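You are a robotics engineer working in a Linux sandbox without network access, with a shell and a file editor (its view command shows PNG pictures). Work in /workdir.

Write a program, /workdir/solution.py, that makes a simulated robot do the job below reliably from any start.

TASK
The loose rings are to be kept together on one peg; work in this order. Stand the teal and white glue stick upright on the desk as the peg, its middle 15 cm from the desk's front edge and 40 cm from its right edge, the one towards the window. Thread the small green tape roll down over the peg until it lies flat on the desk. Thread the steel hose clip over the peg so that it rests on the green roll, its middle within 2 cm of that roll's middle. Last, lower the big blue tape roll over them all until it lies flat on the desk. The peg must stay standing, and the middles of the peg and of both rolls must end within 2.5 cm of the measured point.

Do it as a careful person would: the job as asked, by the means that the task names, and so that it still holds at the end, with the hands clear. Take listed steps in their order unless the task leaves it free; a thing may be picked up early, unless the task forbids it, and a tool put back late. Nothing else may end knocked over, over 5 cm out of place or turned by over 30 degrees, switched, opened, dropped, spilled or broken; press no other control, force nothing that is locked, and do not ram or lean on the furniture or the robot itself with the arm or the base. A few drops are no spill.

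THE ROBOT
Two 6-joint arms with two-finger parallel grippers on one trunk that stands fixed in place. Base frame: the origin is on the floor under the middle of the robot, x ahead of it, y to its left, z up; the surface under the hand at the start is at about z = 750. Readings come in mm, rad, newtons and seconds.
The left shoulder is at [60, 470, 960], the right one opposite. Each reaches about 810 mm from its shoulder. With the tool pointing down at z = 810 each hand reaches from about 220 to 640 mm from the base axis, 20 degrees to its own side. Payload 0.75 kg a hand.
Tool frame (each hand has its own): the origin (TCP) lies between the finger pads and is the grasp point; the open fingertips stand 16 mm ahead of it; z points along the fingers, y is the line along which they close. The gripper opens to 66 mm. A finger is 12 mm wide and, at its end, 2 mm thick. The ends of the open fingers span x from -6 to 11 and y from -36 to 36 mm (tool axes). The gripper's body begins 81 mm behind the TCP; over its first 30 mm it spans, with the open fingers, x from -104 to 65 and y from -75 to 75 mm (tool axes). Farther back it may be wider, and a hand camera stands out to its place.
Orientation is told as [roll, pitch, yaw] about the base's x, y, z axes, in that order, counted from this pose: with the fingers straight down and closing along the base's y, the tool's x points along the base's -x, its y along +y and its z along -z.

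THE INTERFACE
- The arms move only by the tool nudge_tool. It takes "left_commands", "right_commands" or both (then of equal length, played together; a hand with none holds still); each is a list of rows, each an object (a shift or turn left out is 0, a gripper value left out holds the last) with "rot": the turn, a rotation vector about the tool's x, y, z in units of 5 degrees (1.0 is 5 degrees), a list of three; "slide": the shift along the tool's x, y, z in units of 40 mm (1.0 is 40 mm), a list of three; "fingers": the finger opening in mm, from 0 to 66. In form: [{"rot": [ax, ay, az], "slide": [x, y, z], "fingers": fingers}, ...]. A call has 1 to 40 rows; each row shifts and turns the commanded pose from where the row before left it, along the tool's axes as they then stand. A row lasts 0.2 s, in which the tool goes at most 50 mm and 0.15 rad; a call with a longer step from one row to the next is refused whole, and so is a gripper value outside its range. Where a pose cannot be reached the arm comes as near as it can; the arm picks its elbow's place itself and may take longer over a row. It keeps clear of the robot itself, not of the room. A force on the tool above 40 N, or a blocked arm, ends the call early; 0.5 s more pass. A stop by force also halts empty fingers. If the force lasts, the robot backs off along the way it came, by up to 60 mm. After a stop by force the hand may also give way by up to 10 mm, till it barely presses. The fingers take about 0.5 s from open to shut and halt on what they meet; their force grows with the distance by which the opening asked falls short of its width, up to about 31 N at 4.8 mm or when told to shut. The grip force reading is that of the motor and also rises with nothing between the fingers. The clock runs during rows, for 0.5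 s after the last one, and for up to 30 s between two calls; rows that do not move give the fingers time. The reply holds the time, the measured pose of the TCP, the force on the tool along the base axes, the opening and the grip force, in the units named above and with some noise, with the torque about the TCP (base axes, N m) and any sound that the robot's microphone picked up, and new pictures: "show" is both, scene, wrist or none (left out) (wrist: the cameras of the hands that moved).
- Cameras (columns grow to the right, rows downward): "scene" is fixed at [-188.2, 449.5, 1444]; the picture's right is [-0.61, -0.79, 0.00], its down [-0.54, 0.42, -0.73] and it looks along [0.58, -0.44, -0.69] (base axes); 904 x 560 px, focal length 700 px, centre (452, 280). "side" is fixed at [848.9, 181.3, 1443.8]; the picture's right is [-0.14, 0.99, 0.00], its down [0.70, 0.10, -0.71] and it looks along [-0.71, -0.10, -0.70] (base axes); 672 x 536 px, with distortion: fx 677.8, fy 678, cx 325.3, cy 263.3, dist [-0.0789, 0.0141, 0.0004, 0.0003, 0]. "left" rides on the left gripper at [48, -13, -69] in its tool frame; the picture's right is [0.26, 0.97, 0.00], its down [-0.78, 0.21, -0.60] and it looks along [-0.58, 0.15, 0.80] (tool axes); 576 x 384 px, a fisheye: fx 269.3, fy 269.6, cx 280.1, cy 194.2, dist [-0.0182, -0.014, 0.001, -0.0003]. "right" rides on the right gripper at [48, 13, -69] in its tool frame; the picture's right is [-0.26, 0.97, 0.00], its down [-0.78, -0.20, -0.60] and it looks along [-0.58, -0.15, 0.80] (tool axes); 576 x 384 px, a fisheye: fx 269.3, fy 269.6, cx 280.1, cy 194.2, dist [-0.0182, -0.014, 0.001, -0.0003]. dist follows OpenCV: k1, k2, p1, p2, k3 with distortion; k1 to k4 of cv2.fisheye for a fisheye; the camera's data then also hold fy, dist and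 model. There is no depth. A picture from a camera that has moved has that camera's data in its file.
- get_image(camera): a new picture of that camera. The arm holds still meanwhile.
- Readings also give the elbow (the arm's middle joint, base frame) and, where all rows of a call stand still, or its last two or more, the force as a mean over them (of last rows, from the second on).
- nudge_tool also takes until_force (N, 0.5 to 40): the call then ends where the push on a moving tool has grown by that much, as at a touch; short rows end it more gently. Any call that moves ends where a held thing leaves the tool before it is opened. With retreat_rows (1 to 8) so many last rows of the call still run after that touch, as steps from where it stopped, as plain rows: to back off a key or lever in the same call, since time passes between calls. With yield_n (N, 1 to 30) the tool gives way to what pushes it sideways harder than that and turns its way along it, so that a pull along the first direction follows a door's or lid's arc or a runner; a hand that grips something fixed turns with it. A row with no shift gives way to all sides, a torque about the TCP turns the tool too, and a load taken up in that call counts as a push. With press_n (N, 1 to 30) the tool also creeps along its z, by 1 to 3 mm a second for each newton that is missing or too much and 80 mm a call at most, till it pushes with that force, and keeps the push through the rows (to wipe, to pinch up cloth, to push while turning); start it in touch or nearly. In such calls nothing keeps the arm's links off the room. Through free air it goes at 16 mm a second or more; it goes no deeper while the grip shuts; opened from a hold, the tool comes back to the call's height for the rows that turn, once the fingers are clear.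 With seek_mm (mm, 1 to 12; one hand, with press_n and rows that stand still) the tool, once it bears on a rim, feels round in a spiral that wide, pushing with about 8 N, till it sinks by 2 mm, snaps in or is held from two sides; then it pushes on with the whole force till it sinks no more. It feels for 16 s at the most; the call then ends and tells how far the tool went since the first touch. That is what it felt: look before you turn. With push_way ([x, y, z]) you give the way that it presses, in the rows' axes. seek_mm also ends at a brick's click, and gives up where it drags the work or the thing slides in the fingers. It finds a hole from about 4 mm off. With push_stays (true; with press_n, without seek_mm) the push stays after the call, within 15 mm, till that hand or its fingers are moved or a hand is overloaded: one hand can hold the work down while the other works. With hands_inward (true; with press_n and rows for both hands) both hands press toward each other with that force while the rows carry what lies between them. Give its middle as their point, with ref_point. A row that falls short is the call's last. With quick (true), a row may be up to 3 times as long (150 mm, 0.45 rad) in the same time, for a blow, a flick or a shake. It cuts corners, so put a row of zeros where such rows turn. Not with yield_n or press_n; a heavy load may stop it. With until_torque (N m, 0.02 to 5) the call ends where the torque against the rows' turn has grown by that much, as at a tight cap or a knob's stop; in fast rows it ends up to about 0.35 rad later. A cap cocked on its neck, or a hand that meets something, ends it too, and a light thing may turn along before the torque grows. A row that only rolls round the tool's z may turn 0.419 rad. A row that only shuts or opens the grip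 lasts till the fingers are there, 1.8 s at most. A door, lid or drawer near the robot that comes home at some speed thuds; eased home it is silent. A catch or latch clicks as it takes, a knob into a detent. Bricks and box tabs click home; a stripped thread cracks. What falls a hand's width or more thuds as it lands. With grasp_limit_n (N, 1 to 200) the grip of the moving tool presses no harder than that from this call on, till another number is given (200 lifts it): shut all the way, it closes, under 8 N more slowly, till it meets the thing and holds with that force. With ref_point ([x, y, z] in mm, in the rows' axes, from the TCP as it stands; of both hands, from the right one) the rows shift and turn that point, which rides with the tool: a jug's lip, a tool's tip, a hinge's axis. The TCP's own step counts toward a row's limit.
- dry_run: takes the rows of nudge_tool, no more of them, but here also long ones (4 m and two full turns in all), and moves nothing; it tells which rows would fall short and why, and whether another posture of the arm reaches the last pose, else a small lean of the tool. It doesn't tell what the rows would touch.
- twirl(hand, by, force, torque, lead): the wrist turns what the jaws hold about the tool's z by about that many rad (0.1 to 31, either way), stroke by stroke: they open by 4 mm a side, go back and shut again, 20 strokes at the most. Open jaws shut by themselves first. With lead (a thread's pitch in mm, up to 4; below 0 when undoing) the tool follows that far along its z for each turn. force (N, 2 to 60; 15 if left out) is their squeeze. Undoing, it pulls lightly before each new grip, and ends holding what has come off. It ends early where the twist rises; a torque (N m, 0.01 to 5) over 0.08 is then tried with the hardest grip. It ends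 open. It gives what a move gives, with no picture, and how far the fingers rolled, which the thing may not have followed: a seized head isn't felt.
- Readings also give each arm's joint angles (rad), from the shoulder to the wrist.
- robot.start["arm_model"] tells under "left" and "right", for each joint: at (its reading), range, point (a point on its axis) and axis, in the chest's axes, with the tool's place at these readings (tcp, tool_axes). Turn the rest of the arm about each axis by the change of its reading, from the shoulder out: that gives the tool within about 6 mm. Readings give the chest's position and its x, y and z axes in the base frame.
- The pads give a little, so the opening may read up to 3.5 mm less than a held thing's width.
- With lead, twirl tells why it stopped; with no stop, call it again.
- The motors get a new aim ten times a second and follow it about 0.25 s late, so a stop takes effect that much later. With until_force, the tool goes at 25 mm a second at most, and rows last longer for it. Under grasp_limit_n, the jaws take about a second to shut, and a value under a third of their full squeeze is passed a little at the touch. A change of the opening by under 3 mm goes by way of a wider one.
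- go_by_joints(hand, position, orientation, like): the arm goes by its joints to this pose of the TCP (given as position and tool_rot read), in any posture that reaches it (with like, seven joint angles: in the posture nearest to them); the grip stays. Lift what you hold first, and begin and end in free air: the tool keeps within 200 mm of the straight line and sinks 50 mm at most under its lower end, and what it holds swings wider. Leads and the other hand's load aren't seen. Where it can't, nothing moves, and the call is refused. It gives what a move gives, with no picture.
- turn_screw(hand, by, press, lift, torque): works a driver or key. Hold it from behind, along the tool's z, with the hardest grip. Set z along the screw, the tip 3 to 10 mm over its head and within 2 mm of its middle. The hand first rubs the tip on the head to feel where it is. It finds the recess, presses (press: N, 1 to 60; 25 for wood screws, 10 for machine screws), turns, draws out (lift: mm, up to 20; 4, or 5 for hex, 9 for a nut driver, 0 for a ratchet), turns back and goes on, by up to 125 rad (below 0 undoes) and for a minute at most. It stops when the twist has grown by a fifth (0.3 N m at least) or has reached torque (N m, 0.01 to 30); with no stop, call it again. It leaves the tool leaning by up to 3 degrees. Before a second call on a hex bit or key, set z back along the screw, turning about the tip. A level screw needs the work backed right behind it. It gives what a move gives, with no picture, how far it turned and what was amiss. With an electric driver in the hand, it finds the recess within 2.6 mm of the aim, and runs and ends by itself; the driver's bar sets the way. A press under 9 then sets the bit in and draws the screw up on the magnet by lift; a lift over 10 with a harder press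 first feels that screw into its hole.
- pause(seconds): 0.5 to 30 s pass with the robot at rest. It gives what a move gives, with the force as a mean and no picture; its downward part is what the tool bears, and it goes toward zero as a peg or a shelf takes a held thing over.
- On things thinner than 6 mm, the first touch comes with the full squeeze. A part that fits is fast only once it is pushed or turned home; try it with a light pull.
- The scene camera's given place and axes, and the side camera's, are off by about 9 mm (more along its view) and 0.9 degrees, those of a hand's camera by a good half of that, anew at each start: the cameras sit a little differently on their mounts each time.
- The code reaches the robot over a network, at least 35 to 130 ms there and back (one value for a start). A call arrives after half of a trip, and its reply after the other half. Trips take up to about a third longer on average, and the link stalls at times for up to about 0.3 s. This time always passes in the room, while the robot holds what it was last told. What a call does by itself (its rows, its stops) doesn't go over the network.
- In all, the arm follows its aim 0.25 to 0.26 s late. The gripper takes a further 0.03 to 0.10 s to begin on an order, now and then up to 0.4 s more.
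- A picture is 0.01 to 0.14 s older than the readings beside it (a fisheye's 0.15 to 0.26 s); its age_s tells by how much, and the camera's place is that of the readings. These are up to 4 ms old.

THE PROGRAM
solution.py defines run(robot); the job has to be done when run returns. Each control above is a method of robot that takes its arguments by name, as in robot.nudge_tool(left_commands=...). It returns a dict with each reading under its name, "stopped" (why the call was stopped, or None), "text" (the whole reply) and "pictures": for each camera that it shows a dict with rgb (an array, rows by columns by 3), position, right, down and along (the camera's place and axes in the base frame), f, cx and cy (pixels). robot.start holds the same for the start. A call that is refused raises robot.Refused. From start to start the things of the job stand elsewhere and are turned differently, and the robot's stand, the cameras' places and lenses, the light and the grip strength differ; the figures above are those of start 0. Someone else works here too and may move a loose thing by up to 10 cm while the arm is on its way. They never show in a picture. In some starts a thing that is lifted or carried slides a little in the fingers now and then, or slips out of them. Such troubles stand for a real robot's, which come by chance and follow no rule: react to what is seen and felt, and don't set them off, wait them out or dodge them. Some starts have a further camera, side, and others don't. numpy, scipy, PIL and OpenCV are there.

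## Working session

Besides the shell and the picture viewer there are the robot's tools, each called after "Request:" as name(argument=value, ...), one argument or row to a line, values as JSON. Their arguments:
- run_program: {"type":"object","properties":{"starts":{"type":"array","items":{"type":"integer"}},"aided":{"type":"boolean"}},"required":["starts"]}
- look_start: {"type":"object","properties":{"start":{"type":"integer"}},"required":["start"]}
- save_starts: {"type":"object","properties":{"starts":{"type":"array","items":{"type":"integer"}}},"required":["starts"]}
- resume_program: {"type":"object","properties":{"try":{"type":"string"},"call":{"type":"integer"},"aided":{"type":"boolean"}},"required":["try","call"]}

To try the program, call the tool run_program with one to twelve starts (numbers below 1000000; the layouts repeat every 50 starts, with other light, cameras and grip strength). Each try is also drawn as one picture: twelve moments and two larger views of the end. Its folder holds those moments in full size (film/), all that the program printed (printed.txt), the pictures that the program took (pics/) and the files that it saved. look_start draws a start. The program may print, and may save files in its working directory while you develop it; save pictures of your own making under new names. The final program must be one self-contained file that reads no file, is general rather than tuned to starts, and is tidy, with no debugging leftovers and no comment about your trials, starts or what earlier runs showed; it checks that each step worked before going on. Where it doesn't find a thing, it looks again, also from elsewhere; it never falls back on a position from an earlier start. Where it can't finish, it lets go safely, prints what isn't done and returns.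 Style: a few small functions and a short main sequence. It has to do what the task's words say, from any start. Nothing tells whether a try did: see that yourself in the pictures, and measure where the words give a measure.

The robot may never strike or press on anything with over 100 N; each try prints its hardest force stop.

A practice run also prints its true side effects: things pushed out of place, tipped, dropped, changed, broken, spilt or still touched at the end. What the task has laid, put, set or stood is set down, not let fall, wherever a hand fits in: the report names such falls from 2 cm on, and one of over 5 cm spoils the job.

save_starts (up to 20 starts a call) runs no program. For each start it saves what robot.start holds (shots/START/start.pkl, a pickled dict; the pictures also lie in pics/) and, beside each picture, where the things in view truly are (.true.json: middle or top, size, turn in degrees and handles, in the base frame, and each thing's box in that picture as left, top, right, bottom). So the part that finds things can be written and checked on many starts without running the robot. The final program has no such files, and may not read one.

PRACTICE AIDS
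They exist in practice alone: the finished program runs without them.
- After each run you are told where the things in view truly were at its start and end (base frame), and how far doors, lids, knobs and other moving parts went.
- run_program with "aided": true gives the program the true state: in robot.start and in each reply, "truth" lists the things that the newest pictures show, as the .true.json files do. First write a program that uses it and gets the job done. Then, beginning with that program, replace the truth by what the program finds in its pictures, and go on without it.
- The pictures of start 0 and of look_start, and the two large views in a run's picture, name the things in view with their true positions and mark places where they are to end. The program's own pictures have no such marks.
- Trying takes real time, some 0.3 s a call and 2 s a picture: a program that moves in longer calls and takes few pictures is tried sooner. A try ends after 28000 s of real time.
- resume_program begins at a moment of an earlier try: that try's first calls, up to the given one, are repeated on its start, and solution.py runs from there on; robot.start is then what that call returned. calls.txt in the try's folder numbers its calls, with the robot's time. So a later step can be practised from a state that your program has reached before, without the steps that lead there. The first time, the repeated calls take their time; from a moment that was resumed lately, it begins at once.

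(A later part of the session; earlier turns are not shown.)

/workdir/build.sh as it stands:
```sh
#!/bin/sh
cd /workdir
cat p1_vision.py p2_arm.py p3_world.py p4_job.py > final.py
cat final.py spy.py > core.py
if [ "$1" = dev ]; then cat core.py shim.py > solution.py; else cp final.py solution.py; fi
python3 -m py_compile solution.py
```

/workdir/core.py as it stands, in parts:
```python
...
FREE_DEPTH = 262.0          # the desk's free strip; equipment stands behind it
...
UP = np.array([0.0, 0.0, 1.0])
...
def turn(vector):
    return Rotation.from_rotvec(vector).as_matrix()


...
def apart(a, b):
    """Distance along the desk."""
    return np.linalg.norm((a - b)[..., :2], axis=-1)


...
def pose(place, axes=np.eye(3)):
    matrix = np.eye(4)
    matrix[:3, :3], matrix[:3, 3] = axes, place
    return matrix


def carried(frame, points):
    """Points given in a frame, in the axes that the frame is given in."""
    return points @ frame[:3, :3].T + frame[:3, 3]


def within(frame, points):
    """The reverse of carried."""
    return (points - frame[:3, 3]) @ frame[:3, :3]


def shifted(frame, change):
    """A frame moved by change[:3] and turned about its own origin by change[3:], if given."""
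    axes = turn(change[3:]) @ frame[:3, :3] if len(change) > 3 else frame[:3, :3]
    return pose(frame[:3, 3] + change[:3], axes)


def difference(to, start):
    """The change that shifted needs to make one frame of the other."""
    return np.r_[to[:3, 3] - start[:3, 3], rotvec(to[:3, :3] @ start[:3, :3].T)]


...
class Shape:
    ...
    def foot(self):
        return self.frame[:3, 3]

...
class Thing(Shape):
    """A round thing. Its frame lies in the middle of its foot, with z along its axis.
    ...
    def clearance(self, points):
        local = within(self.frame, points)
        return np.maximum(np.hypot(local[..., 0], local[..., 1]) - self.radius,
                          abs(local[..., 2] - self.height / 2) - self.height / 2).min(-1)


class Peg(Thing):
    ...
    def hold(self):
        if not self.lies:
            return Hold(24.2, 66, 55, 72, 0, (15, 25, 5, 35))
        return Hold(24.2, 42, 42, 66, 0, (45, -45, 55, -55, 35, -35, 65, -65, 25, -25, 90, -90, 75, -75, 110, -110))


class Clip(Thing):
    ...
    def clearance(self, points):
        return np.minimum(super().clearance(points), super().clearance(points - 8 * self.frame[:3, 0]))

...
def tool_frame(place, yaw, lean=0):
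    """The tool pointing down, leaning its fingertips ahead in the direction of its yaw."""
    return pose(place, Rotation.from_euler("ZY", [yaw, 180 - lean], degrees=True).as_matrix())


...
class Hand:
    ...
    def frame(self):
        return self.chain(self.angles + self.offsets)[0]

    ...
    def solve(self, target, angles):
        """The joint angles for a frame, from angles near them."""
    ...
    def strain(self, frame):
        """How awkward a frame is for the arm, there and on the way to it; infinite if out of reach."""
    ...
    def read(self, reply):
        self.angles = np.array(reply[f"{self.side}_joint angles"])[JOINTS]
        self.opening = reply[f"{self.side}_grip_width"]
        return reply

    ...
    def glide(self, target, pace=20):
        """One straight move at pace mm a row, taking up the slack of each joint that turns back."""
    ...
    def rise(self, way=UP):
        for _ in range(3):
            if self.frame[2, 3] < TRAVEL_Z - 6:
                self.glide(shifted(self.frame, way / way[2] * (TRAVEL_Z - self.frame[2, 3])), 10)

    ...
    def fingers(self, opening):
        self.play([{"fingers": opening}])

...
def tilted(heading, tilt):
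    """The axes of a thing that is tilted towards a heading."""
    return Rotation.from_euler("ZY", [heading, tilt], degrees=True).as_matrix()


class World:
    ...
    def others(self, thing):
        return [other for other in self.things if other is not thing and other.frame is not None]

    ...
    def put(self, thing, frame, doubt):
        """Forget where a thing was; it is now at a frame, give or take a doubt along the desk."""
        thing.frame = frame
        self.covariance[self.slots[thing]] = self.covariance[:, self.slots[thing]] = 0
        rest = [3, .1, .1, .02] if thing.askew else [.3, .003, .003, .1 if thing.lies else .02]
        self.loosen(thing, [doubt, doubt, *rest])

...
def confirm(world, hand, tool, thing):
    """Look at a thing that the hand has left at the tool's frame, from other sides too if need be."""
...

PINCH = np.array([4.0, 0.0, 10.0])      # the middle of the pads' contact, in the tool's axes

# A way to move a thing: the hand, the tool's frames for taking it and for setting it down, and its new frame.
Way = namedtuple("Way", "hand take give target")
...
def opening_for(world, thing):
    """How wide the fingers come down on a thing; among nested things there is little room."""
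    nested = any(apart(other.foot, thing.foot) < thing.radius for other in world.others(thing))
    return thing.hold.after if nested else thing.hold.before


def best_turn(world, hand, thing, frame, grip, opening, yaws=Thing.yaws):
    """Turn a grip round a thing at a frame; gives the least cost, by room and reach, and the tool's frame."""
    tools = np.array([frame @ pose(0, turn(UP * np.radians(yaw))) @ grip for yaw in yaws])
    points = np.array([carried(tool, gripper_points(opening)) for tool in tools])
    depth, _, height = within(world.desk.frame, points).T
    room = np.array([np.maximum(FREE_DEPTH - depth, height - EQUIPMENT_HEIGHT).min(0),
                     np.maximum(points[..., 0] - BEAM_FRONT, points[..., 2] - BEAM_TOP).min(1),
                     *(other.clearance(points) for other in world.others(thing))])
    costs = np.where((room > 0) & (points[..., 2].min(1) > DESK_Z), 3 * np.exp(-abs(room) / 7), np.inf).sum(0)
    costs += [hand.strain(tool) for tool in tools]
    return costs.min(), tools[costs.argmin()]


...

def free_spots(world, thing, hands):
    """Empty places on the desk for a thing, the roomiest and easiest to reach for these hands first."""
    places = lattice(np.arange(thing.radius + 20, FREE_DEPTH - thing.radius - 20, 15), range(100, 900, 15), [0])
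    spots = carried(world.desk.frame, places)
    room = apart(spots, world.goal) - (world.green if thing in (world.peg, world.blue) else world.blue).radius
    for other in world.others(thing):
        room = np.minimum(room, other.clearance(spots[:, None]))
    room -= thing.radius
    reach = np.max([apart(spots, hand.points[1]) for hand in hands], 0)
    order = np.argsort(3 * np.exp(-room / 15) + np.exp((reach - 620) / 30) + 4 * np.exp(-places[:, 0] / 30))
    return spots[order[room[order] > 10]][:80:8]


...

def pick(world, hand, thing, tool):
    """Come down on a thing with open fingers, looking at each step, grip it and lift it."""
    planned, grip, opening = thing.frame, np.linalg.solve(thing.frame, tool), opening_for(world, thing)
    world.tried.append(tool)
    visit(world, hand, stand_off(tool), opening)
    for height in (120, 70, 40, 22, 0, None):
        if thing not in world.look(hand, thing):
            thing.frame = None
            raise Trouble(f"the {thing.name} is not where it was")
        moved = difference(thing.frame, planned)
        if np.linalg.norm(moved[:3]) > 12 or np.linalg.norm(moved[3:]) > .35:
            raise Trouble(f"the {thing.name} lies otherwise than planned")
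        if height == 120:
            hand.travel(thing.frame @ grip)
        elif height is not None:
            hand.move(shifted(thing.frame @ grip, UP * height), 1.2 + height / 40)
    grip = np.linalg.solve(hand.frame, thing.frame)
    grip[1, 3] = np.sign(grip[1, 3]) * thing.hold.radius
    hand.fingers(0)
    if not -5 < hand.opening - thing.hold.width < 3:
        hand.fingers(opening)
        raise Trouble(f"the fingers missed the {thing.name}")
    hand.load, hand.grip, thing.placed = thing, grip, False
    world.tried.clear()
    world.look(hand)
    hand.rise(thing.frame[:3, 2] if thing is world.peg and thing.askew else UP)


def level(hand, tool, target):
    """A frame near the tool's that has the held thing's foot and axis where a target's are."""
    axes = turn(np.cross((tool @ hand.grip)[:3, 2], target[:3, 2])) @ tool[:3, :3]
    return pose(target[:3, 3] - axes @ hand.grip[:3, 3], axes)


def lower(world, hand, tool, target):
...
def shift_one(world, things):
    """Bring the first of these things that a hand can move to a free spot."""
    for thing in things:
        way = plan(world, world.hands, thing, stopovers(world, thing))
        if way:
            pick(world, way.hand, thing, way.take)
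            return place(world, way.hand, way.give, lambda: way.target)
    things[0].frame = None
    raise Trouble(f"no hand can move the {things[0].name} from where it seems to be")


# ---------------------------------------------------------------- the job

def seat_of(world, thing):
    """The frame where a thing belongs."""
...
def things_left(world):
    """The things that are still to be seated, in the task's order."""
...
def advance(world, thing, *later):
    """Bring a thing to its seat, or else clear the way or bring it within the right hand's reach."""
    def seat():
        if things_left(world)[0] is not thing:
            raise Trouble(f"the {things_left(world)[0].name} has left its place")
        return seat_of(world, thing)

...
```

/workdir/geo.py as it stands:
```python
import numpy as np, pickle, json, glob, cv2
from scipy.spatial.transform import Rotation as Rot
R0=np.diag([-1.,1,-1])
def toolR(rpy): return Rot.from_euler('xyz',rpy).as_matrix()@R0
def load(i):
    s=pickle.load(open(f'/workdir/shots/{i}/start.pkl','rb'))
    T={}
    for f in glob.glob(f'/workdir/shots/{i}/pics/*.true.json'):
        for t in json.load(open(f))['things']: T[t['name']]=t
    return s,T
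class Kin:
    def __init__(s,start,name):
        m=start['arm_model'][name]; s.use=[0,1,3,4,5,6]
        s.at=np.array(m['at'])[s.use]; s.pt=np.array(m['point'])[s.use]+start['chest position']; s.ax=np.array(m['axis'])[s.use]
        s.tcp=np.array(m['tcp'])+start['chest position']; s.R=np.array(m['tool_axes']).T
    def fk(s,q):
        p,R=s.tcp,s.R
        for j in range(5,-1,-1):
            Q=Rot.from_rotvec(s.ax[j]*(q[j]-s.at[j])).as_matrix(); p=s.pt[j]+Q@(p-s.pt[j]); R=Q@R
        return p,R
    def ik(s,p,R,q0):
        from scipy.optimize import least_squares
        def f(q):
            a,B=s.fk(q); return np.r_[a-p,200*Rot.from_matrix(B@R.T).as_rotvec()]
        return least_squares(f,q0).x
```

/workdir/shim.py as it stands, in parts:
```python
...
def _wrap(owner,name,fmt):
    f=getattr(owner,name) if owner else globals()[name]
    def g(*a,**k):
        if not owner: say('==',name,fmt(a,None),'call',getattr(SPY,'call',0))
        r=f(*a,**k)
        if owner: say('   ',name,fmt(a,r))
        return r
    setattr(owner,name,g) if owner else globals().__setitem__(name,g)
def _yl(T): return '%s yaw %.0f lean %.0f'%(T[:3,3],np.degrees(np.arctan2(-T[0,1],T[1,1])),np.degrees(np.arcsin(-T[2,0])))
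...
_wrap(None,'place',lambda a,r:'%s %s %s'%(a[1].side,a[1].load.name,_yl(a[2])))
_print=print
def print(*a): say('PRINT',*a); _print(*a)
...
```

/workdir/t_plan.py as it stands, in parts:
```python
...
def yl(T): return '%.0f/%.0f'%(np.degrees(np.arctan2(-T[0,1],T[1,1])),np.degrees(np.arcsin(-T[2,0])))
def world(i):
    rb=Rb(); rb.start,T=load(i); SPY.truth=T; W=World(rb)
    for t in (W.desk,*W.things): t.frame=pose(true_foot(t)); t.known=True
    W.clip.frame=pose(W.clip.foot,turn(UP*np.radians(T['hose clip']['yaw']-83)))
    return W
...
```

View /workdir/runs/036_start49/film.png

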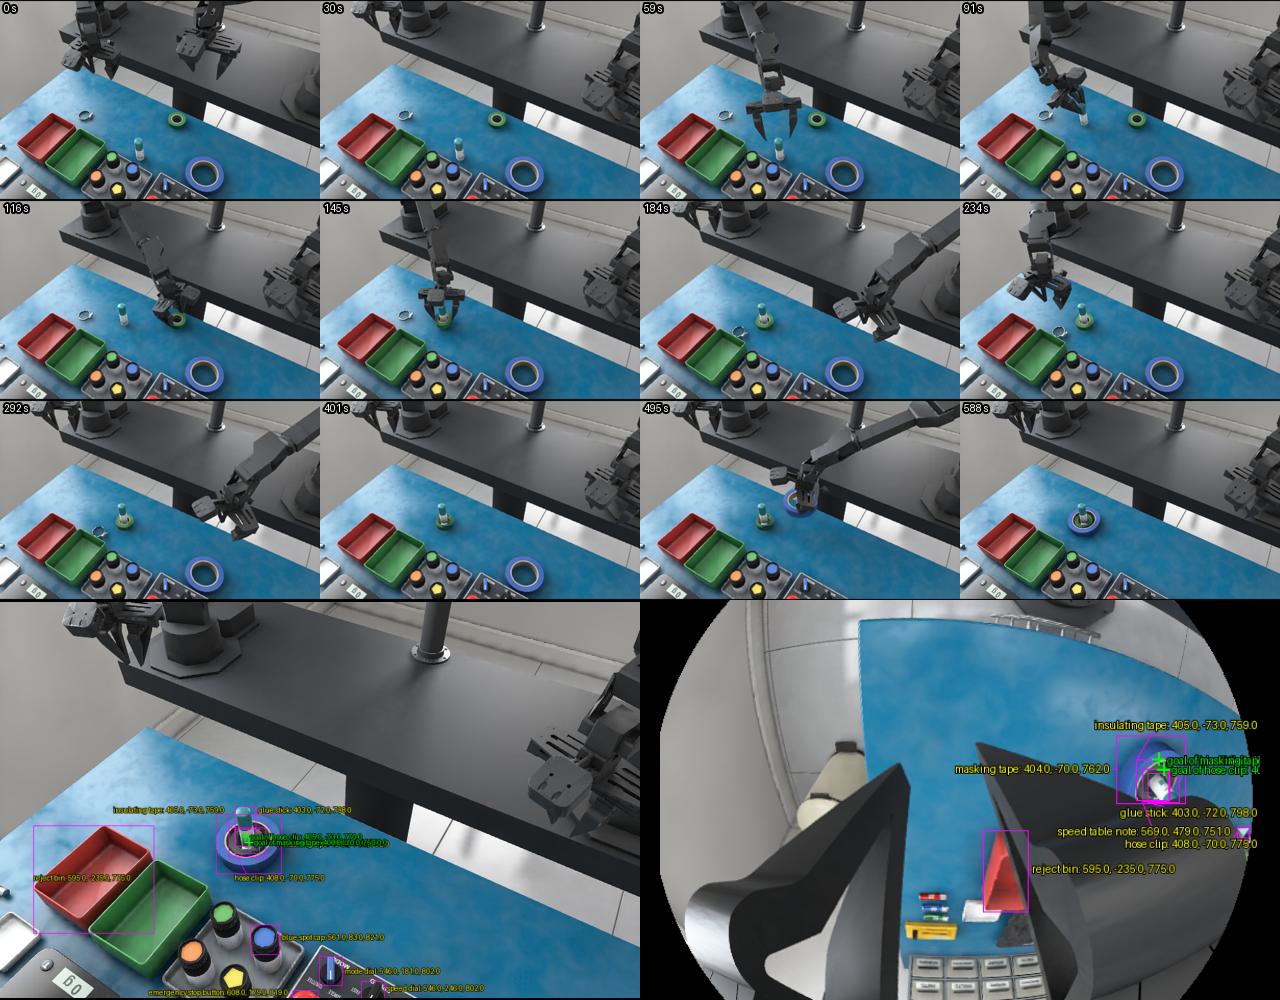

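```bash
cd /workdir && cat t_plan.py; echo ------; cat res.py; echo -----; cat seg.sh; echo ----; cat replay.py; echo ----; cat mkfault.py; nproc
```

```text
import sys
from core import *
import core
from geo import load
import time
from multiprocessing import Pool
class Rb: pass
def yl(T): return '%.0f/%.0f'%(np.degrees(np.arctan2(-T[0,1],T[1,1])),np.degrees(np.arcsin(-T[2,0])))
def world(i):
    rb=Rb(); rb.start,T=load(i); SPY.truth=T; W=World(rb)
    for t in (W.desk,*W.things): t.frame=pose(true_foot(t)); t.known=True
    W.clip.frame=pose(W.clip.foot,turn(UP*np.radians(T['hose clip']['yaw']-83)))
    return W
def simulate(W):
    out=[];t0=time.time()
    def pick(w,h,t,tool): h.load=t; t.placed=False; h.grip=np.linalg.solve(tool,t.frame); out.append('%s:%s %s'%(t.name[:4],h.side[0],yl(tool)))
    def place(w,h,tool,seat):
        f=seat(); h.load.frame=tool@h.grip
        assert np.linalg.norm(h.load.foot-f[:3,3])<1e-3 and h.load.frame[:3,2]@f[:3,2]>.999
        out.append('> %s %s;'%(yl(tool),'' if apart(f[:3,3],w.goal)<3 else (f[:2,3]-w.desk.foot[:2]).round())); h.load=None
    core.pick,core.place=pick,place
    try:
        for k in range(12):
            if not things_left(W): break
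            advance(W,*things_left(W))
        else: out.append('LOOP')
    except (Trouble,Hopeless) as e: out.append('FAIL '+str(e))
    return ' '.join(out)+' %.0fs'%(time.time()-t0)
def one(i):
    try: W=world(i)
    except Exception: return '%d no truth'%i
    return '%d %s'%(i,simulate(W))
if __name__=='__main__':
    with Pool(2) as p:
        for r in p.imap(one,range(40)): print(r,flush=True)
------
"""Compact summary of dev runs."""
import sys,re,pickle,glob,numpy as np
np.set_printoptions(precision=1,suppress=True,linewidth=200)
for run in sorted(sum([glob.glob('runs/%s*'%a) for a in sys.argv[1:]],[]),key=lambda r:(r[5:8],int(r.split('start')[1]))):
    try: L=open(run+'/out.txt').read().split('\n'); log=pickle.load(open(run+'/log.pkl','rb'))
    except Exception as e: print(run,'no log'); continue
    T={}
    for _,_,r in log: T.update({t['name']:t for t in r.get('truth',[])})
    seq=[]; look=0
    for l in L:
        if l.startswith('look'): look=int(l.split()[1])
        if l.startswith('== pick'): w=l.split(); seq.append(w[2][0].upper()+':'+w[3][:2]+'@%d'%(look+1))
        if l.startswith('PRINT') or l.startswith('!!!') or 'Traceback' in l: seq.append('[%d %s]'%(look,l.replace('PRINT the ','')[:60]))
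    s=''
    if 'teal desk front strip' in T:
        g=np.array(T['teal desk front strip']['top'][:2])+[15,-470]
        s=' '.join('%s%s'%(n[:4],np.array(T[n]['centre'][:2])-g) for n in ('glue stick','insulating tape','masking tape') if n in T)
    print(run[5:],'t=%.0f'%log[-1][2]['time_s'],s,'\n    ',' '.join(seq))
-----
#!/bin/sh
# seg.sh RUN first last : log lines of looks first..last
awk -v a=$2 -v b=$3 '/^look /{n=$2} n>=a&&n<=b' runs/$1/out.txt | sed 's/| offsets.*//; s/^ *//; s/  */ /g' | cut -c1-${4:-200}
----
"""Replay the looks of dev runs through the present vision code; writes tmp/rp_RUN.txt and gives statistics."""
import sys,re,glob,pickle,os
os.environ['OMP_NUM_THREADS']='1'
from core import *
import core
from multiprocessing import Pool
cv2.setNumThreads(1)
class Rb:
    def nudge_tool(s,**k): return s.reply
def events(run):
    log=pickle.load(open(run+'/log.pkl','rb')); L=open(run+'/out.txt').read().split('\n')
    files=sorted(f for f in glob.glob(run+'/pics/*.png') if not f.split('/')[-1].startswith('000'))
    return log,L,files
def replay(run,upto=None):
    log,L,files=events(run); SPY.lines=[]; SPY.images=[]; SPY.n=0; SPY.truth={}
    rb=Rb(); rb.start=note(log[0][2]); W=World(rb); H={h.side:h for h in W.hands}; N={t.name[:5]:t for t in (W.desk,*W.things)}
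    at=0; n=0; stats=[]; thing=hand=None; final=False
    def forward(test):
        nonlocal at
        while True:
            at+=1; name,k,r=log[at]; note(r)
            if test(k): return k,r
    for l in L:
        w=l.split()
        if l.startswith('== pick'): hand,thing=H[w[2]],N[' '.join(w[3:])[:5]]
        if l.startswith('== place'): final=apart(np.array(re.findall(r'-?[\d.]+',l)[:3],float),W.goal)<60 
        if l.startswith('look'):
            k,r=forward(lambda k:'show' in k); h=H[w[2]]; r=dict(r); r['pictures']={h.side:dict(r['pictures'][h.side],rgb=cv2.imread(files[n])[...,::-1])}; n+=1; rb.reply=r
            wanted=[N[x] for x in re.findall(r"'(.*?)'",l)]
            if upto==n: return W,h,wanted
            before={t:t.frame is not None for t in W.things}; seen=W.look(h,*wanted)
            for t in seen:
                c=true_foot(t)
                if c is not None: stats.append(('err',t.name,n,t.foot-c))
            for t in wanted:
                if t not in seen and before.get(t): stats.append(('miss',t.name,n,0))
            for t in W.things:
                if before[t] and t.frame is None: stats.append(('gone',t.name,n,0))
            if h.load and true_foot(h.load) is not None: stats.append(('held',h.load.name,n,h.load.foot-true_foot(h.load)))
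        if w[:1]==['fingers']:
            k,r=forward(lambda k:any('fingers' in v[0] for v in k.values() if isinstance(v,list))); h=H[list(k)[0].split('_')[0]]
            if w[1]=='0' and thing.frame is not None:
                h.read(log[at-1][2]); g=np.linalg.solve(h.frame,thing.frame); g[1,3]=np.sign(g[1,3])*thing.hold.radius; h.load,h.grip,thing.placed=thing,g,False
            elif h.load:
                t=h.load; z=DESK_Z+W.green.height*(t is W.clip and final); f=level(h,h.frame,pose([*t.foot[:2],z]))@h.grip; W.put(t,f,2); h.load=None; t.placed=final
        if 'slipped out' in l: hand.load=None; thing.frame=None
    open('tmp/rp_%s.txt'%run[5:],'w').write('\n'.join(SPY.lines)); pickle.dump(SPY.images,open('tmp/rp_%s.pkl'%run[5:],'wb'))
    return run,stats,[(l.split()[1],float(l.split('vis')[1].split()[0]),float(l.split('match')[1].split()[0])) for l in SPY.lines if l.startswith('    fit')]
if __name__=='__main__':
    runs=sorted(sum([glob.glob('runs/%s*'%a) for a in sys.argv[1:]],[])); S=[]; F=[]
    with Pool(2) as p:
        for run,stats,fits in p.imap(replay,runs):
            S+=stats; F+=fits
            print(run[5:],' '.join('%s:%s@%d'%(k,t[:4],n) for k,t,n,e in stats if k in('miss','gone') or np.linalg.norm(e)>13)[:200],flush=True)
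    for kind in ('err','held'):
        for t in ['desk',*TRUE]:
            E=np.array([e for k,name,n,e in S if k==kind and name==t])
            if len(E): print(kind,t[:5],len(E),'mean',np.median(E,0),'sd',np.median(abs(E-np.median(E,0)),0)*1.5)
    for t in ('desk','glue','green','hose','blue'):
        M=np.array([m for name,v,m in F if name==t and v>.3]); print(t,len(M),'match hist',np.histogram(M,[0,.15,.3,.45,.6,.75,.9,1.01])[0])
----
"""mkfault.py layout:mode ... appends practice-only fault injection to the dev solution.py"""
import sys
from geo import load
table={}
for a in sys.argv[1:]:
    i,m=a.split(':'); table[tuple(load(int(i)%50)[1]['glue stick']['centre'][:2])]=m
open('solution.py','a').write('''
# practice-only fault injection, to exercise the recovery
_table=%r
_place=place; _done=[]; _mode=[]; _find=find_desk
def find_desk(world):
    c=np.array(SPY.truth['glue stick']['centre'][:2]); _mode.append(_table[min(_table,key=lambda k:np.hypot(*(c-k)))]); _find(world)
def place(world,hand,tool,target):
    wide=_mode[0][0].isupper(); name,off=_mode[0][0].lower(),float(_mode[0][1:] or 0); thing={'p':world.peg,'g':world.green,'c':world.clip,'b':world.blue}[name]
    if hand.load is thing and not _done and (name=='p' or apart(target()[:3,3],world.goal)<25):
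        _done.append(1); rng=np.random.default_rng(int(abs(hand.frame[0,3]*1000))); say('== FAULT drop',_mode)
        if name=='p':
            a=rng.uniform(0,6.28); f=rng.uniform(.2,.8)
            hand.glide(shifted(hand.frame,np.r_[difference(tool,hand.frame)[:2]*f,-30,.3*np.cos(a),.3*np.sin(a),0]))
        else:
            hand.travel(shifted(tool,unit(difference(hand.frame,tool)[:3]*[1,1,0])*off))
        try: hand.fingers(66 if name=='p' else min(66,thing.hold.width+(20 if wide else 3.5))); hand.robot.pause(seconds=1); hand.fingers(0)
        finally:
            hand.robot.nudge_tool(**{hand.side+'_commands':[{'slide':[0,0,0]}]*5},show='both'); say('== AFTER',[(n[:4],np.round(np.subtract(SPY.truth[n]['centre'],[*world.goal[:2],750])).tolist(),SPY.truth[n].get('tilt')) for n in TRUE.values()])
    return _place(world,hand,tool,target)
'''%table)
2
```

```bash
cd /workdir && cat > t_moved.py <<'EOF'
"""Monte Carlo of the planner: one thing is moved by up to 10 cm at the moment the hand goes for it."""
import os; os.environ['OMP_NUM_THREADS']='1'
import sys
from core import *
import core
from t_plan import world,yl
from multiprocessing import Pool
def one(job):
    i,k,seed=job
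    try: W=world(i)
    except Exception: return None
    rng=np.random.default_rng(seed*1000+i*10+k); victim=W.things[k]; out=[]; state={'moved':None}
    def disturb():
        for _ in range(200):
            a,d=rng.uniform(0,6.283),rng.uniform(40,100); p=victim.foot+d*np.array([np.cos(a),np.sin(a),0]); q=within(W.desk.frame,p)
            r=victim.radius+4*(victim is W.clip)
            if r+5<q[0]<FREE_DEPTH-r-3 and all(apart(p,o.foot)>r+o.radius+4 for o in W.others(victim)):
                victim.frame=pose(p,turn(UP*rng.uniform(-3.2,3.2))@victim.frame[:3,:3]); break
        q=within(W.desk.frame,victim.foot); near=min((apart(victim.foot,o.foot)-o.radius-victim.radius,o.name[:4]) for o in W.others(victim))
        state['moved']='%s depth %.0f along %.0f yaw %.0f gap %.0f to %s desk %s'%(victim.name[:4],q[0],q[1],np.degrees(np.arctan2(victim.frame[1,0],victim.frame[0,0])),*near,W.desk.foot[:2])
    class Moved(Exception): pass
    def pick(w,h,t,tool):
        if t is victim and not state['moved']: disturb(); raise Moved
        h.load=t; t.placed=False; h.grip=np.linalg.solve(tool,t.frame); out.append('%s:%s'%(t.name[:4],h.side[0]))
    def place(w,h,tool,seat):
        seat(); h.load.frame=tool@h.grip; h.load=None
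    def draw(w,h,t,tool,way):
        t.frame=shifted(t.frame,way); out.append('DRAW %s:%s %s %s'%(t.name[:4],h.side[0],yl(tool),way[:2]))
    core.pick,core.place,core.draw=pick,place,draw
    res='LOOP'
    try:
        for n in range(14):
            if not things_left(W): res='ok'; break
            try: advance(W,*things_left(W))
            except Moved: pass
    except (Trouble,Hopeless) as e: res='FAIL'
    return i,victim.name[:4],res,state['moved'],' '.join(out)
if __name__=='__main__':
    jobs=[(i,k,s) for s in range(int(sys.argv[1]),int(sys.argv[2])) for i in range(40) for k in map(int,sys.argv[3] if len(sys.argv)>3 else '0123')]
    from collections import Counter; C=Counter()
    with Pool(2) as p:
        for r in p.imap_unordered(one,jobs):
            if r:
                C[r[1],r[2]+('+draw' if 'DRAW' in r[4] else '')]+=1
                if r[2]!='ok' or 'DRAW' in r[4]: print(*r,flush=True)
    print(sorted(C.items()))
EOF
./build.sh && time timeout 560 python3 t_moved.py 0 1
```

```text
1 hose FAIL hose depth 224 along 319 yaw 102 gap 58 to gree desk [ 250. -520.] glue:r gree:r
[(('blue', 'ok'), 40), (('glue', 'ok'), 40), (('gree', 'ok'), 40), (('hose', 'FAIL'), 1), (('hose', 'ok'), 39)]
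real	4m32.461s
user	8m26.473s
sys	0m0.787s
```

```bash
cd /workdir && cat > t_shift.py <<'EOF'
import glob,pickle,numpy as np
np.set_printoptions(precision=0,suppress=True,linewidth=200)
N=['glue stick','insulating tape','hose clip','masking tape']; R=dict(zip(N,[12.5,31,24,56]))
for run in sorted(sum([glob.glob('runs/%s*'%a) for a in ('014','016','021','026')],[])):
    try: log=pickle.load(open(run+'/log.pkl','rb'))
    except Exception: continue
    T={}; held=set()
    for name,k,r in log:
        for t in r.get('truth',[]):
            n=t['name']
            if n in N and n in T and n not in held and 'teal desk front strip' in T:
                a,b=np.array(T[n]['centre']),np.array(t['centre'])
                tcp=min(np.linalg.norm(np.array(r[s+'_position'])-b) for s in ('left','right'))
                if b[2]>a[2]+3 or tcp<30: held.add(n)
                elif np.linalg.norm(a-b)>25:
                    s=np.array(T['teal desk front strip']['top']); gap=min((np.hypot(*(b-T[o]['centre'])[:2])-R[o]-R[n],o[:4]) for o in N if o!=n and o in T)
                    print(run[5:],n[:4],'by %.0f'%np.linalg.norm(a-b),'turn %.0f'%((t['yaw']-T[n]['yaw']+180)%360-180),'depth %.0f -> %.0f'%(a[0]-s[0]+135,b[0]-s[0]+135),'gap %.0f %s'%gap)
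            T[n]=t
EOF
python3 t_shift.py
```

```text
014_start11 mask by 64 turn 2 depth 63 -> 115 gap 237 insu
014_start6 insu by 82 turn -6 depth 162 -> 191 gap 14 glue
014_start8 hose by 29 turn 1 depth 149 -> 122 gap 165 insu
014_start9 hose by 42 turn -28 depth 63 -> 72 gap 62 insu
016_start16 insu by 83 turn 2 depth 94 -> 81 gap 100 glue
016_start17 insu by 77 turn -1 depth 34 -> 56 gap 54 glue
016_start22 insu by 51 turn -6 depth 110 -> 131 gap 101 mask
021_start27 hose by 59 turn 20 depth 198 -> 143 gap 163 insu
026_start36 hose by 48 turn 18 depth 157 -> 188 gap 53 insu
026_start38 insu by 94 turn -6 depth 97 -> 54 gap 60 glue
026_start67 mask by 48 turn 2 depth 114 -> 162 gap 170 insu
```

```bash
cd /workdir && python3 - <<'EOF'
s=open('p4_job.py').read()
def rep(a,b):
    global s
    assert s.count(a)==1,a
    s=s.replace(a,b)

rep('''def best_turn(world, hand, thing, frame, grip, opening, yaws=Thing.yaws):
    """Turn a grip round a thing at a frame; gives the least cost, by room and reach, and the tool's frame."""
    tools = np.array([frame @ pose(0, turn(UP * np.radians(yaw))) @ grip for yaw in yaws])
    points =''','''def costs_of(world, hand, thing, tools, opening):
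    """The cost, by room and reach, of each of some frames of the tool on a thing."""
    points =''')
rep('''    costs += [hand.strain(tool) for tool in tools]
    return costs.min(), tools[costs.argmin()]
''','''    return costs + [hand.strain(tool) for tool in tools]


def best_turn(world, hand, thing, frame, grip, opening, yaws=Thing.yaws):
    """Turn a grip round a thing at a frame; gives the least cost and the tool's frame."""
    tools = [frame @ pose(0, turn(UP * np.radians(yaw))) @ grip for yaw in yaws]
    costs = costs_of(world, hand, thing, tools, opening)
    return costs.min(), tools[costs.argmin()]
''')
rep('''def free_spots(world, thing, hands):''','''def plan_drag(world, ring):
    """The best way to draw a ring to where it has more room, with the shut fingers in its hole, if any."""
    ways = np.array([tilted(heading, 0)[:, 0] for heading in range(0, 360, 15)])
    paths = ring.foot + np.linspace(5, DRAG, 6)[:, None, None] * ways
    depth = within(world.desk.frame, paths)[..., 0]
    room = np.min([depth, FREE_DEPTH - depth, *(other.clearance(paths[:, :, None]) for other in world.others(ring))], 0)
    roomiest = np.exp(-room / 15).sum(0).argmin()
    if room[:, roomiest].min() < ring.radius:
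        return None
    best, least = None, np.inf
    for hand, yaw in product(world.hands, Thing.yaws):
        take = tool_frame(ring.foot + UP * ring.hold.height, yaw, 15) @ pose(-PINCH)
        tools = [shifted(take, ways[roomiest] * length) for length in np.linspace(0, DRAG + ring.hole - 5, 6)]
        cost = costs_of(world, hand, ring, tools, 0).max()
        if cost < least:
            best, least = Way(hand, take, tools[-1], shifted(ring.frame, ways[roomiest] * DRAG)), cost
    return best


def free_spots(world, thing, hands):''')
rep('''PINCH = np.array([4.0, 0.0, 10.0])      # the middle of the pads' contact, in the tool's axes
''','''PINCH = np.array([4.0, 0.0, 10.0])      # the middle of the pads' contact, in the tool's axes
DRAG = 50                               # how far a ring is drawn out of a tight spot
''')
rep('''def pick(world, hand, thing, tool):
    """Come down on a thing with open fingers, looking at each step, grip it and lift it."""
    planned, grip, opening = thing.frame, np.linalg.solve(thing.frame, tool), opening_for(world, thing)
''','''def approach(world, hand, thing, tool, opening):
    """Come down to the tool's frame on a thing, looking at each step."""
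    planned, grip = thing.frame, np.linalg.solve(thing.frame, tool)
''')
rep('''1.2 + height / 40)
    grip = np.linalg.solve(hand.frame, thing.frame)
''','''1.2 + height / 40)


def drag(world, ring, way):
    """Draw a ring over the desk, and see where it has got to."""
    approach(world, way.hand, ring, way.take, 0)
    way.hand.glide(shifted(way.hand.frame, difference(way.give, way.take)), 4)
    world.put(ring, way.target, 6)
    way.hand.rise()
    way.hand.fingers(66)
    confirm(world, way.hand, way.give, ring)


def pick(world, hand, thing, tool):
    """Grip a thing and lift it."""
    opening = opening_for(world, thing)
    approach(world, hand, thing, tool, opening)
    grip = np.linalg.solve(hand.frame, thing.frame)
''')
rep('''    """Bring the first of these things that a hand can move to a free spot."""''','''    """Bring the first of these things that a hand can move to a free spot; a ring with no room for a grip is drawn."""''')
rep('''            return place(world, way.hand, way.give, lambda: way.target)
    things[0].frame = None
''','''            return place(world, way.hand, way.give, lambda: way.target)
    for ring in things:
        way = plan_drag(world, ring) if ring.hole and not ring.askew else None
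        if way:
            return drag(world, ring, way)
    things[0].frame = None
''')
open('p4_job.py','w').write(s)
t=open('t_moved.py').read()
t=t.replace("""    def draw(w,h,t,tool,way):
        t.frame=shifted(t.frame,way); out.append('DRAW %s:%s %s %s'%(t.name[:4],h.side[0],yl(tool),way[:2]))
    core.pick,core.place,core.draw=pick,place,draw""","""    def drag(w,t,way):
        out.append('DRAW %s:%s %s %s'%(t.name[:4],way.hand.side[0],yl(way.take),(way.target[:3,3]-t.foot)[:2])); t.frame=way.target
    core.pick,core.place,core.drag=pick,place,drag""")
open('t_moved.py','w').write(t)
h=open('shim.py').read()
if "'drag'" not in h:
    h=h.replace("_print=print","_wrap(None,'drag',lambda a,r:'%s %s %s to %s'%(a[2].hand.side,a[1].name,_yl(a[2].take),a[2].give[:3,3]))\n_print=print")
    open('shim.py','w').write(h)
EOF
./build.sh && awk 'length>120' solution.py; cat > t_tight.py <<'EOF'
"""Planner on a grid of tight spots: by the equipment, by the front edge and next to the stack."""
import os; os.environ['OMP_NUM_THREADS']='1'
import sys
from core import *
import core
from t_plan import world,yl
from multiprocessing import Pool
def one(job):
    i,k,depth,along,yaw=job
    W=world(i); victim=W.things[k]; out=[]
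    for n,t in enumerate(W.things):
        if n<k: t.frame=seat_of(W,t); t.placed=True
    victim.frame=pose(carried(W.desk.frame,np.array([depth,along,0.])),turn(UP*np.radians(yaw)))
    if any(apart(victim.foot,o.foot)<victim.radius+o.radius+2+4*(victim is W.clip) for o in W.others(victim)): return None
    def pick(w,h,t,tool): h.load=t; t.placed=False; h.grip=np.linalg.solve(tool,t.frame); out.append('%s:%s'%(t.name[:4],h.side[0]))
    def place(w,h,tool,seat): seat(); h.load.frame=tool@h.grip; h.load=None
    def drag(w,t,way): out.append('DRAW %s:%s %s %s'%(t.name[:4],way.hand.side[0],yl(way.take),(way.target[:3,3]-t.foot)[:2])); t.frame=way.target
    core.pick,core.place,core.drag=pick,place,drag
    res='LOOP'
    try:
        for n in range(8):
            if victim not in things_left(W): res='ok'; break
            advance(W,*things_left(W))
    except (Trouble,Hopeless) as e: res='FAIL'
    return victim.name[:4],res,'desk %s'%W.desk.foot[:2],'depth %.0f along %.0f yaw %.0f'%job[2:],' '.join(out)
if __name__=='__main__':
    rng=np.random.default_rng(int(sys.argv[1])); jobs=[]; R=[12.5,30.5,25,56]; A=[(450,750),(350,700),(120,450),(520,950)]
    for n in range(int(sys.argv[2])):
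        for k in map(int,sys.argv[3]):
            i=int(rng.integers(40)); mode=n%3
            if mode==0 or (mode==1 and k==0): d,a=FREE_DEPTH-R[k]-rng.uniform(3,25),rng.uniform(*A[k])
            elif mode==1:
                r=R[k]+(12.5 if k==1 else 30.5)+rng.uniform(4,30); w=rng.uniform(0,6.283); d,a=150+r*np.cos(w),400+r*np.sin(w)
                if d>FREE_DEPTH-R[k]-3: continue
            else: d,a=R[k]+rng.uniform(0,20),rng.uniform(*A[k])
            jobs.append((i,k,d,a,rng.uniform(-180,180)))
    from collections import Counter; C=Counter()
    with Pool(2) as p:
        for r in p.imap_unordered(one,jobs):
            if r:
                C[r[0],r[1]+('+draw' if 'DRAW' in r[4] else '')]+=1
                if r[1]!='ok' or 'DRAW' in r[4]: print(*r,flush=True)
    print(sorted(C.items()))
EOF
time timeout 560 python3 t_tight.py 0 75 0123
```

```text
hose FAIL desk [ 250. -470.] depth 222 along 429 yaw 114 
hose ok desk [ 250. -520.] depth 216 along 380 yaw -94 DRAW hose:r 100/15 [-12.9 -48.3] hose:r
hose ok desk [ 250. -420.] depth 214 along 439 yaw -175 DRAW hose:l -80/15 [-12.9  48.3] hose:l hose:r
hose FAIL desk [ 300. -470.] depth 230 along 422 yaw 116 
hose FAIL desk [ 250. -420.] depth 230 along 410 yaw 112 
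hose FAIL desk [ 250. -470.] depth 225 along 408 yaw -10 
hose ok desk [ 250. -470.] depth 232 along 354 yaw 104 DRAW hose:r 80/15 [-35.4 -35.4] hose:r
hose ok desk [ 250. -520.] depth 234 along 355 yaw 78 DRAW hose:r 80/15 [-35.4 -35.4] hose:r
hose FAIL desk [ 300. -420.] depth 196 along 444 yaw -152 
hose FAIL desk [ 300. -420.] depth 224 along 416 yaw -15 
hose ok desk [ 250. -470.] depth 230 along 200 yaw 84 DRAW hose:r -10/15 [-50.   0.] hose:r
hose ok desk [ 250. -470.] depth 233 along 340 yaw -101 DRAW hose:r 40/15 [-43.3 -25. ] hose:r
hose ok desk [ 250. -470.] depth 227 along 362 yaw 124 DRAW hose:r 90/15 [-35.4 -35.4] hose:r
hose ok desk [ 250. -420.] depth 219 along 398 yaw 28 DRAW hose:r 80/15 [  0. -50.] hose:r
hose ok desk [ 300. -520.] depth 221 along 151 yaw -93 DRAW hose:r -30/15 [-50.   0.] hose:r
[(('blue', 'ok'), 65), (('glue', 'ok'), 73), (('gree', 'ok'), 72), (('hose', 'FAIL'), 6), (('hose', 'ok'), 60), (('hose', 'ok+draw'), 9)]
real	1m50.383s
user	3m16.024s
sys	0m1.415s
```

```bash
cd /workdir && python3 - <<'EOF'
s=open('p4_job.py').read()
a=s.index('def plan_drag'); b=s.index('def free_spots')
s=s[:a]+'''def plan_drag(world, ring):
    """The best way to draw a ring to where it has more room, with the shut fingers in its hole, if any."""
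    best, least = None, np.inf
    for heading in range(0, 360, 30):
        way = tilted(heading, 0)[:, 0]
        path = ring.foot + np.linspace(8, DRAG, 6)[:, None] * way
        depth = within(world.desk.frame, path)[:, 0]
        room = np.min([depth, FREE_DEPTH - depth, *(other.clearance(path[:, None]) for other in world.others(ring))], 0)
        if room.min() < ring.radius:
            continue
        for hand, yaw, lean in product(world.hands, range(0, 360, 20), (15, 5, 30, -10)):
            take = tool_frame(ring.foot + UP * ring.hold.height + 4 * way, yaw, lean) @ pose(-PINCH)
            tools = [shifted(take, way * length) for length in np.linspace(0, DRAG + ring.hole - 9, 5)]
            cost = costs_of(world, hand, ring, tools, 0).max() + 10 * np.exp((ring.radius - room[-1]) / 20)
            if cost < least:
                best, least = Way(hand, take, tools[-1], shifted(ring.frame, way * DRAG)), cost
    return best


'''+s[b:]
open('p4_job.py','w').write(s)
EOF
./build.sh && awk 'length>120' solution.py; cat > t_behind.py <<'EOF'
import os; os.environ['OMP_NUM_THREADS']='1'
from t_tight import *
import time
def timed(j):
    t=time.process_time(); r=one(j); return r and (*r,'%.0fs'%(time.process_time()-t))
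if __name__=='__main__':
    rng=np.random.default_rng(1); jobs=[(int(rng.integers(40)),2,rng.uniform(195,236),rng.uniform(330,450),rng.uniform(-180,180)) for _ in range(int(sys.argv[1]))]
    from collections import Counter; C=Counter()
    with Pool(2) as p:
        for r in p.imap_unordered(timed,jobs):
            if r:
                C[r[1]+('+draw' if 'DRAW' in r[4] else '')]+=1
                if r[1]!='ok' or 'DRAW' in r[4]: print(*r[1:],flush=True)
    print(C)
EOF
time timeout 560 python3 t_behind.py 60
```

```text
ok desk [ 300. -520.] depth 217 along 370 yaw 104 DRAW hose:r 100/15 [-25.  -43.3] hose:r 4s
ok desk [ 250. -470.] depth 225 along 395 yaw -80 DRAW hose:r 80/15 [-25.  -43.3] hose:r 3s
FAIL desk [ 300. -470.] depth 221 along 423 yaw 41  3s
ok desk [ 250. -520.] depth 223 along 424 yaw -111 DRAW hose:r 80/5 [-25.   43.3] hose:r 3s
ok desk [ 250. -420.] depth 221 along 427 yaw 167 DRAW hose:l -60/30 [-25.   43.3] hose:l hose:r 3s
ok desk [ 250. -470.] depth 229 along 364 yaw -103 DRAW hose:r 80/15 [-25.  -43.3] hose:r 4s
FAIL desk [ 300. -420.] depth 225 along 408 yaw -25  3s
ok desk [ 250. -470.] depth 231 along 406 yaw 112 DRAW hose:r 80/15 [-25.  -43.3] hose:r 3s
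ok desk [ 250. -470.] depth 226 along 414 yaw -134 DRAW hose:r -80/-10 [  0. -50.] hose:r 3s
ok desk [ 250. -470.] depth 219 along 431 yaw 82 DRAW hose:l -60/30 [-25.   43.3] hose:r 3s
ok desk [ 250. -420.] depth 208 along 399 yaw 170 DRAW hose:r 80/15 [  0. -50.] hose:r 3s
FAIL desk [ 300. -420.] depth 233 along 413 yaw 0  3s
ok desk [ 300. -420.] depth 211 along 365 yaw 125 DRAW hose:r 60/30 [-25.  -43.3] hose:r 5s
ok desk [ 250. -470.] depth 216 along 424 yaw -74 DRAW hose:l -60/30 [-25.   43.3] hose:r 5s
ok desk [ 250. -420.] depth 221 along 413 yaw 8 DRAW hose:l -60/30 [-25.   43.3] hose:l hose:r 3s
ok desk [ 250. -420.] depth 205 along 431 yaw -40 DRAW hose:l -60/30 [ 0. 50.] hose:l hose:r 5s
ok desk [ 250. -470.] depth 207 along 420 yaw -21 DRAW hose:l -60/30 [ 0. 50.] hose:l hose:r 4s
ok desk [ 250. -420.] depth 232 along 332 yaw -71 DRAW hose:r 40/15 [-43.3 -25. ] hose:r 6s
ok desk [ 250. -520.] depth 236 along 361 yaw 126 DRAW hose:r -0/5 [-25.  -43.3] hose:r 6s
ok desk [ 250. -520.] depth 218 along 377 yaw 105 DRAW hose:r 100/15 [-25.  -43.3] hose:r 4s
FAIL desk [ 250. -470.] depth 230 along 418 yaw 37  4s
FAIL desk [ 300. -470.] depth 207 along 424 yaw -90  4s
Counter({'ok': 34, 'ok+draw': 17, 'FAIL': 5})
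real	0m49.936s
user	1m31.256s
sys	0m0.391s
```

```bash
cd /workdir && ./build.sh dev
```

```text
(no output)
```

Request:
run_program(
  starts=[45,49],
  aided=true,
)

```text
start 45: the program ran to its end; ended at 351 s after 226 calls; force stops 0; side effects: none; picture: runs/037_start45/film.png
truly, at the start (base frame, mm): glue stick middle [464.0, 22.0, 798.0], turned -74.0 degrees; teal desk front strip top [385.0, 350.0, 750.0], turned -90.0 degrees; insulating tape middle [305.0, 57.0, 759.0], turned -109.0 degrees; hose clip middle [410.0, -302.0, 756.0], turned -128.0 degrees; masking tape middle [340.0, 288.0, 762.0], turned -127.0 degrees; mode dial middle [546.0, 131.0, 802.0], turned to 0.0 degrees (shut 0.0, open 60.0); speed dial middle [546.0, 196.0, 802.0], turned to 90.0 degrees (shut 0.0, open 180.0); rear belt selector middle [546.0, 262.0, 802.0], turned to 0.0 degrees (shut -45.0, open 45.0); blue-spot cap middle [561.0, 33.0, 821.0], turned -90.0 degrees; emergency stop button middle [608.0, 129.0, 819.0], slid to 0.0 (shut 0.0, open 6.0); blue-topped cylinder middle [561.0, 33.0, 789.0], turned -90.0 degrees; reset button middle [609.0, 180.0, 794.0], slid to -0.0 (shut 0.0, open 3.0); jog button middle [609.0, 215.0, 794.0], slid to -0.0 (shut 0.0, open 3.0); front belt selector middle [546.0, 328.0, 802.0], turned to 0.0 degrees (shut -45.0, open 45.0); green-spot cap middle [561.0, -39.0, 821.0], turned -40.0 degrees; yellow-spot cap middle [629.0, 33.0, 821.0], turned 10.0 degrees
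truly, at the end (base frame, mm): glue stick middle [402.0, -120.0, 798.0], turned -104.0 degrees; teal desk front strip top [385.0, 350.0, 750.0], turned -90.0 degrees; insulating tape middle [403.0, -118.0, 759.0], turned 171.0 degrees; hose clip middle [397.0, -120.0, 775.0], turned -82.0 degrees; masking tape middle [403.0, -116.0, 762.0], turned 121.0 degrees; front belt selector middle [546.0, 328.0, 802.0], turned to 0.0 degrees (shut -45.0, open 45.0); rear belt selector middle [546.0, 262.0, 802.0], turned to 0.0 degrees (shut -45.0, open 45.0); speed dial middle [546.0, 196.0, 802.0], turned to 90.0 degrees (shut 0.0, open 180.0); speed table note middle [569.0, 429.0, 751.0]; power switch middle [609.0, 340.0, 796.0], turned to 11.0 degrees (shut -11.0, open 11.0); reject bin middle [595.0, -285.0, 775.0], turned -90.0 degrees; mode dial middle [546.0, 131.0, 802.0], turned to 0.0 degrees (shut 0.0, open 60.0); jog button middle [609.0, 215.0, 794.0], slid to -0.0 (shut 0.0, open 3.0); reset button middle [609.0, 180.0, 794.0], slid to -0.0 (shut 0.0, open 3.0); front drive wheel middle [641.0, 534.0, 801.0], turned to 0.0 degrees (shut 0.0, open 360.0); sensor lead middle [634.0, 522.0, 759.0]
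truly, parts that move: mode dial turns from 0 (shut) to 60 (open) degrees: 0 at the start, 0 to 0 on the way, 0 at the end; speed dial turns from 0 (shut) to 180 (open) degrees: 90 at the start, 90 to 90 on the way, 90 at the end; rear belt selector turns from -45 (shut) to 45 (open) degrees: 0 at the start, 0 to 0 on the way, 0 at the end; emergency stop button slides from 0 (shut) to 6 (open) mm: 0 at the start, 0 to 0 on the way, 0 at the end; reset button slides from 0 (shut) to 3 (open) mm: -0 at the start, -0 to -0 on the way, -0 at the end; jog button slides from 0 (shut) to 3 (open) mm: -0 at the start, -0 to -0 on the way, -0 at the end; front belt selector turns from -45 (shut) to 45 (open) degrees: 0 at the start, 0 to 0 on the way, 0 at the end; power switch turns from -11 (shut) to 11 (open) degrees: 11 at the start, 11 to 11 on the way, 11 at the end
The peg stands with all three rings on it.

start 49: the program ran to its end; ended at 398 s after 248 calls; force stops 0; side effects: none; picture: runs/037_start49/film.png
truly, at the start (base frame, mm): glue stick middle [487.0, 54.0, 798.0], turned -138.0 degrees; teal desk front strip top [385.0, 400.0, 750.0], turned -90.0 degrees; insulating tape middle [303.0, 85.0, 759.0], turned 15.0 degrees; hose clip middle [451.0, -211.0, 756.0], turned -161.0 degrees; masking tape middle [443.0, 254.0, 762.0], turned -41.0 degrees; green-spot cap middle [561.0, 11.0, 821.0], turned -40.0 degrees; pass bin middle [595.0, -105.0, 775.0], turned -90.0 degrees; green-topped cylinder middle [561.0, 11.0, 789.0], turned -40.0 degrees; reject bin middle [595.0, -235.0, 775.0], turned -90.0 degrees; blue-spot cap middle [561.0, 83.0, 821.0], turned -90.0 degrees; orange-spot cap middle [629.0, 11.0, 821.0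], turned 60.0 degrees; blue-topped cylinder middle [561.0, 83.0, 789.0], turned -90.0 degrees; orange-topped cylinder middle [629.0, 11.0, 789.0], turned 60.0 degrees; mode dial middle [546.0, 181.0, 802.0], turned to 0.0 degrees (shut 0.0, open 60.0); grey test piece tray middle [595.0, 47.0, 759.0], turned -90.0 degrees; speed dial middle [546.0, 246.0, 802.0], turned to 90.0 degrees (shut 0.0, open 180.0)
truly, at the end (base frame, mm): glue stick middle [403.0, -69.0, 798.0], turned -79.0 degrees; teal desk front strip top [385.0, 400.0, 750.0], turned -90.0 degrees; insulating tape middle [405.0, -69.0, 759.0], turned -44.0 degrees; hose clip middle [402.0, -71.0, 775.0], turned -61.0 degrees; masking tape middle [403.0, -66.0, 762.0], turned 172.0 degrees; front belt selector middle [546.0, 378.0, 802.0], turned to 0.0 degrees (shut -45.0, open 45.0); rear belt selector middle [546.0, 312.0, 802.0], turned to 0.0 degrees (shut -45.0, open 45.0); speed dial middle [546.0, 246.0, 802.0], turned to 90.0 degrees (shut 0.0, open 180.0); power switch middle [609.0, 390.0, 796.0], turned to 11.0 degrees (shut -11.0, open 11.0); mode dial middle [546.0, 181.0, 802.0], turned to 0.0 degrees (shut 0.0, open 60.0); speed table note middle [569.0, 479.0, 751.0]; jog button middle [609.0, 265.0, 794.0], slid to -0.0 (shut 0.0, open 3.0); reset button middle [609.0, 230.0, 794.0], slid to -0.0 (shut 0.0, open 3.0); reject bin middle [595.0, -235.0, 775.0], turned -90.0 degrees; emergency stop button middle [608.0, 179.0, 819.0], slid to 0.0 (shut 0.0, open 6.0); blue-spot cap middle [561.0, 83.0, 821.0], turned -90.0 degrees
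truly, parts that move: mode dial turns from 0 (shut) to 60 (open) degrees: 0 at the start, 0 to 0 on the way, 0 at the end; speed dial turns from 0 (shut) to 180 (open) degrees: 90 at the start, 90 to 90 on the way, 90 at the end; front belt selector turns from -45 (shut) to 45 (open) degrees: 0 at the start, 0 to 0 on the way, 0 at the end; rear belt selector turns from -45 (shut) to 45 (open) degrees: 0 at the start, 0 to 0 on the way, 0 at the end; power switch turns from -11 (shut) to 11 (open) degrees: 11 at the start, 11 to 11 on the way, 11 at the end; jog button slides from 0 (shut) to 3 (open) mm: -0 at the start, -0 to -0 on the way, -0 at the end; reset button slides from 0 (shut) to 3 (open) mm: -0 at the start, -0 to -0 on the way, -0 at the end; emergency stop button slides from 0 (shut) to 6 (open) mm: 0 at the start, 0 to 0 on the way, 0 at the end
Trying again: the green tape roll slipped out of the fingers.
The peg stands with all three rings on it.
```

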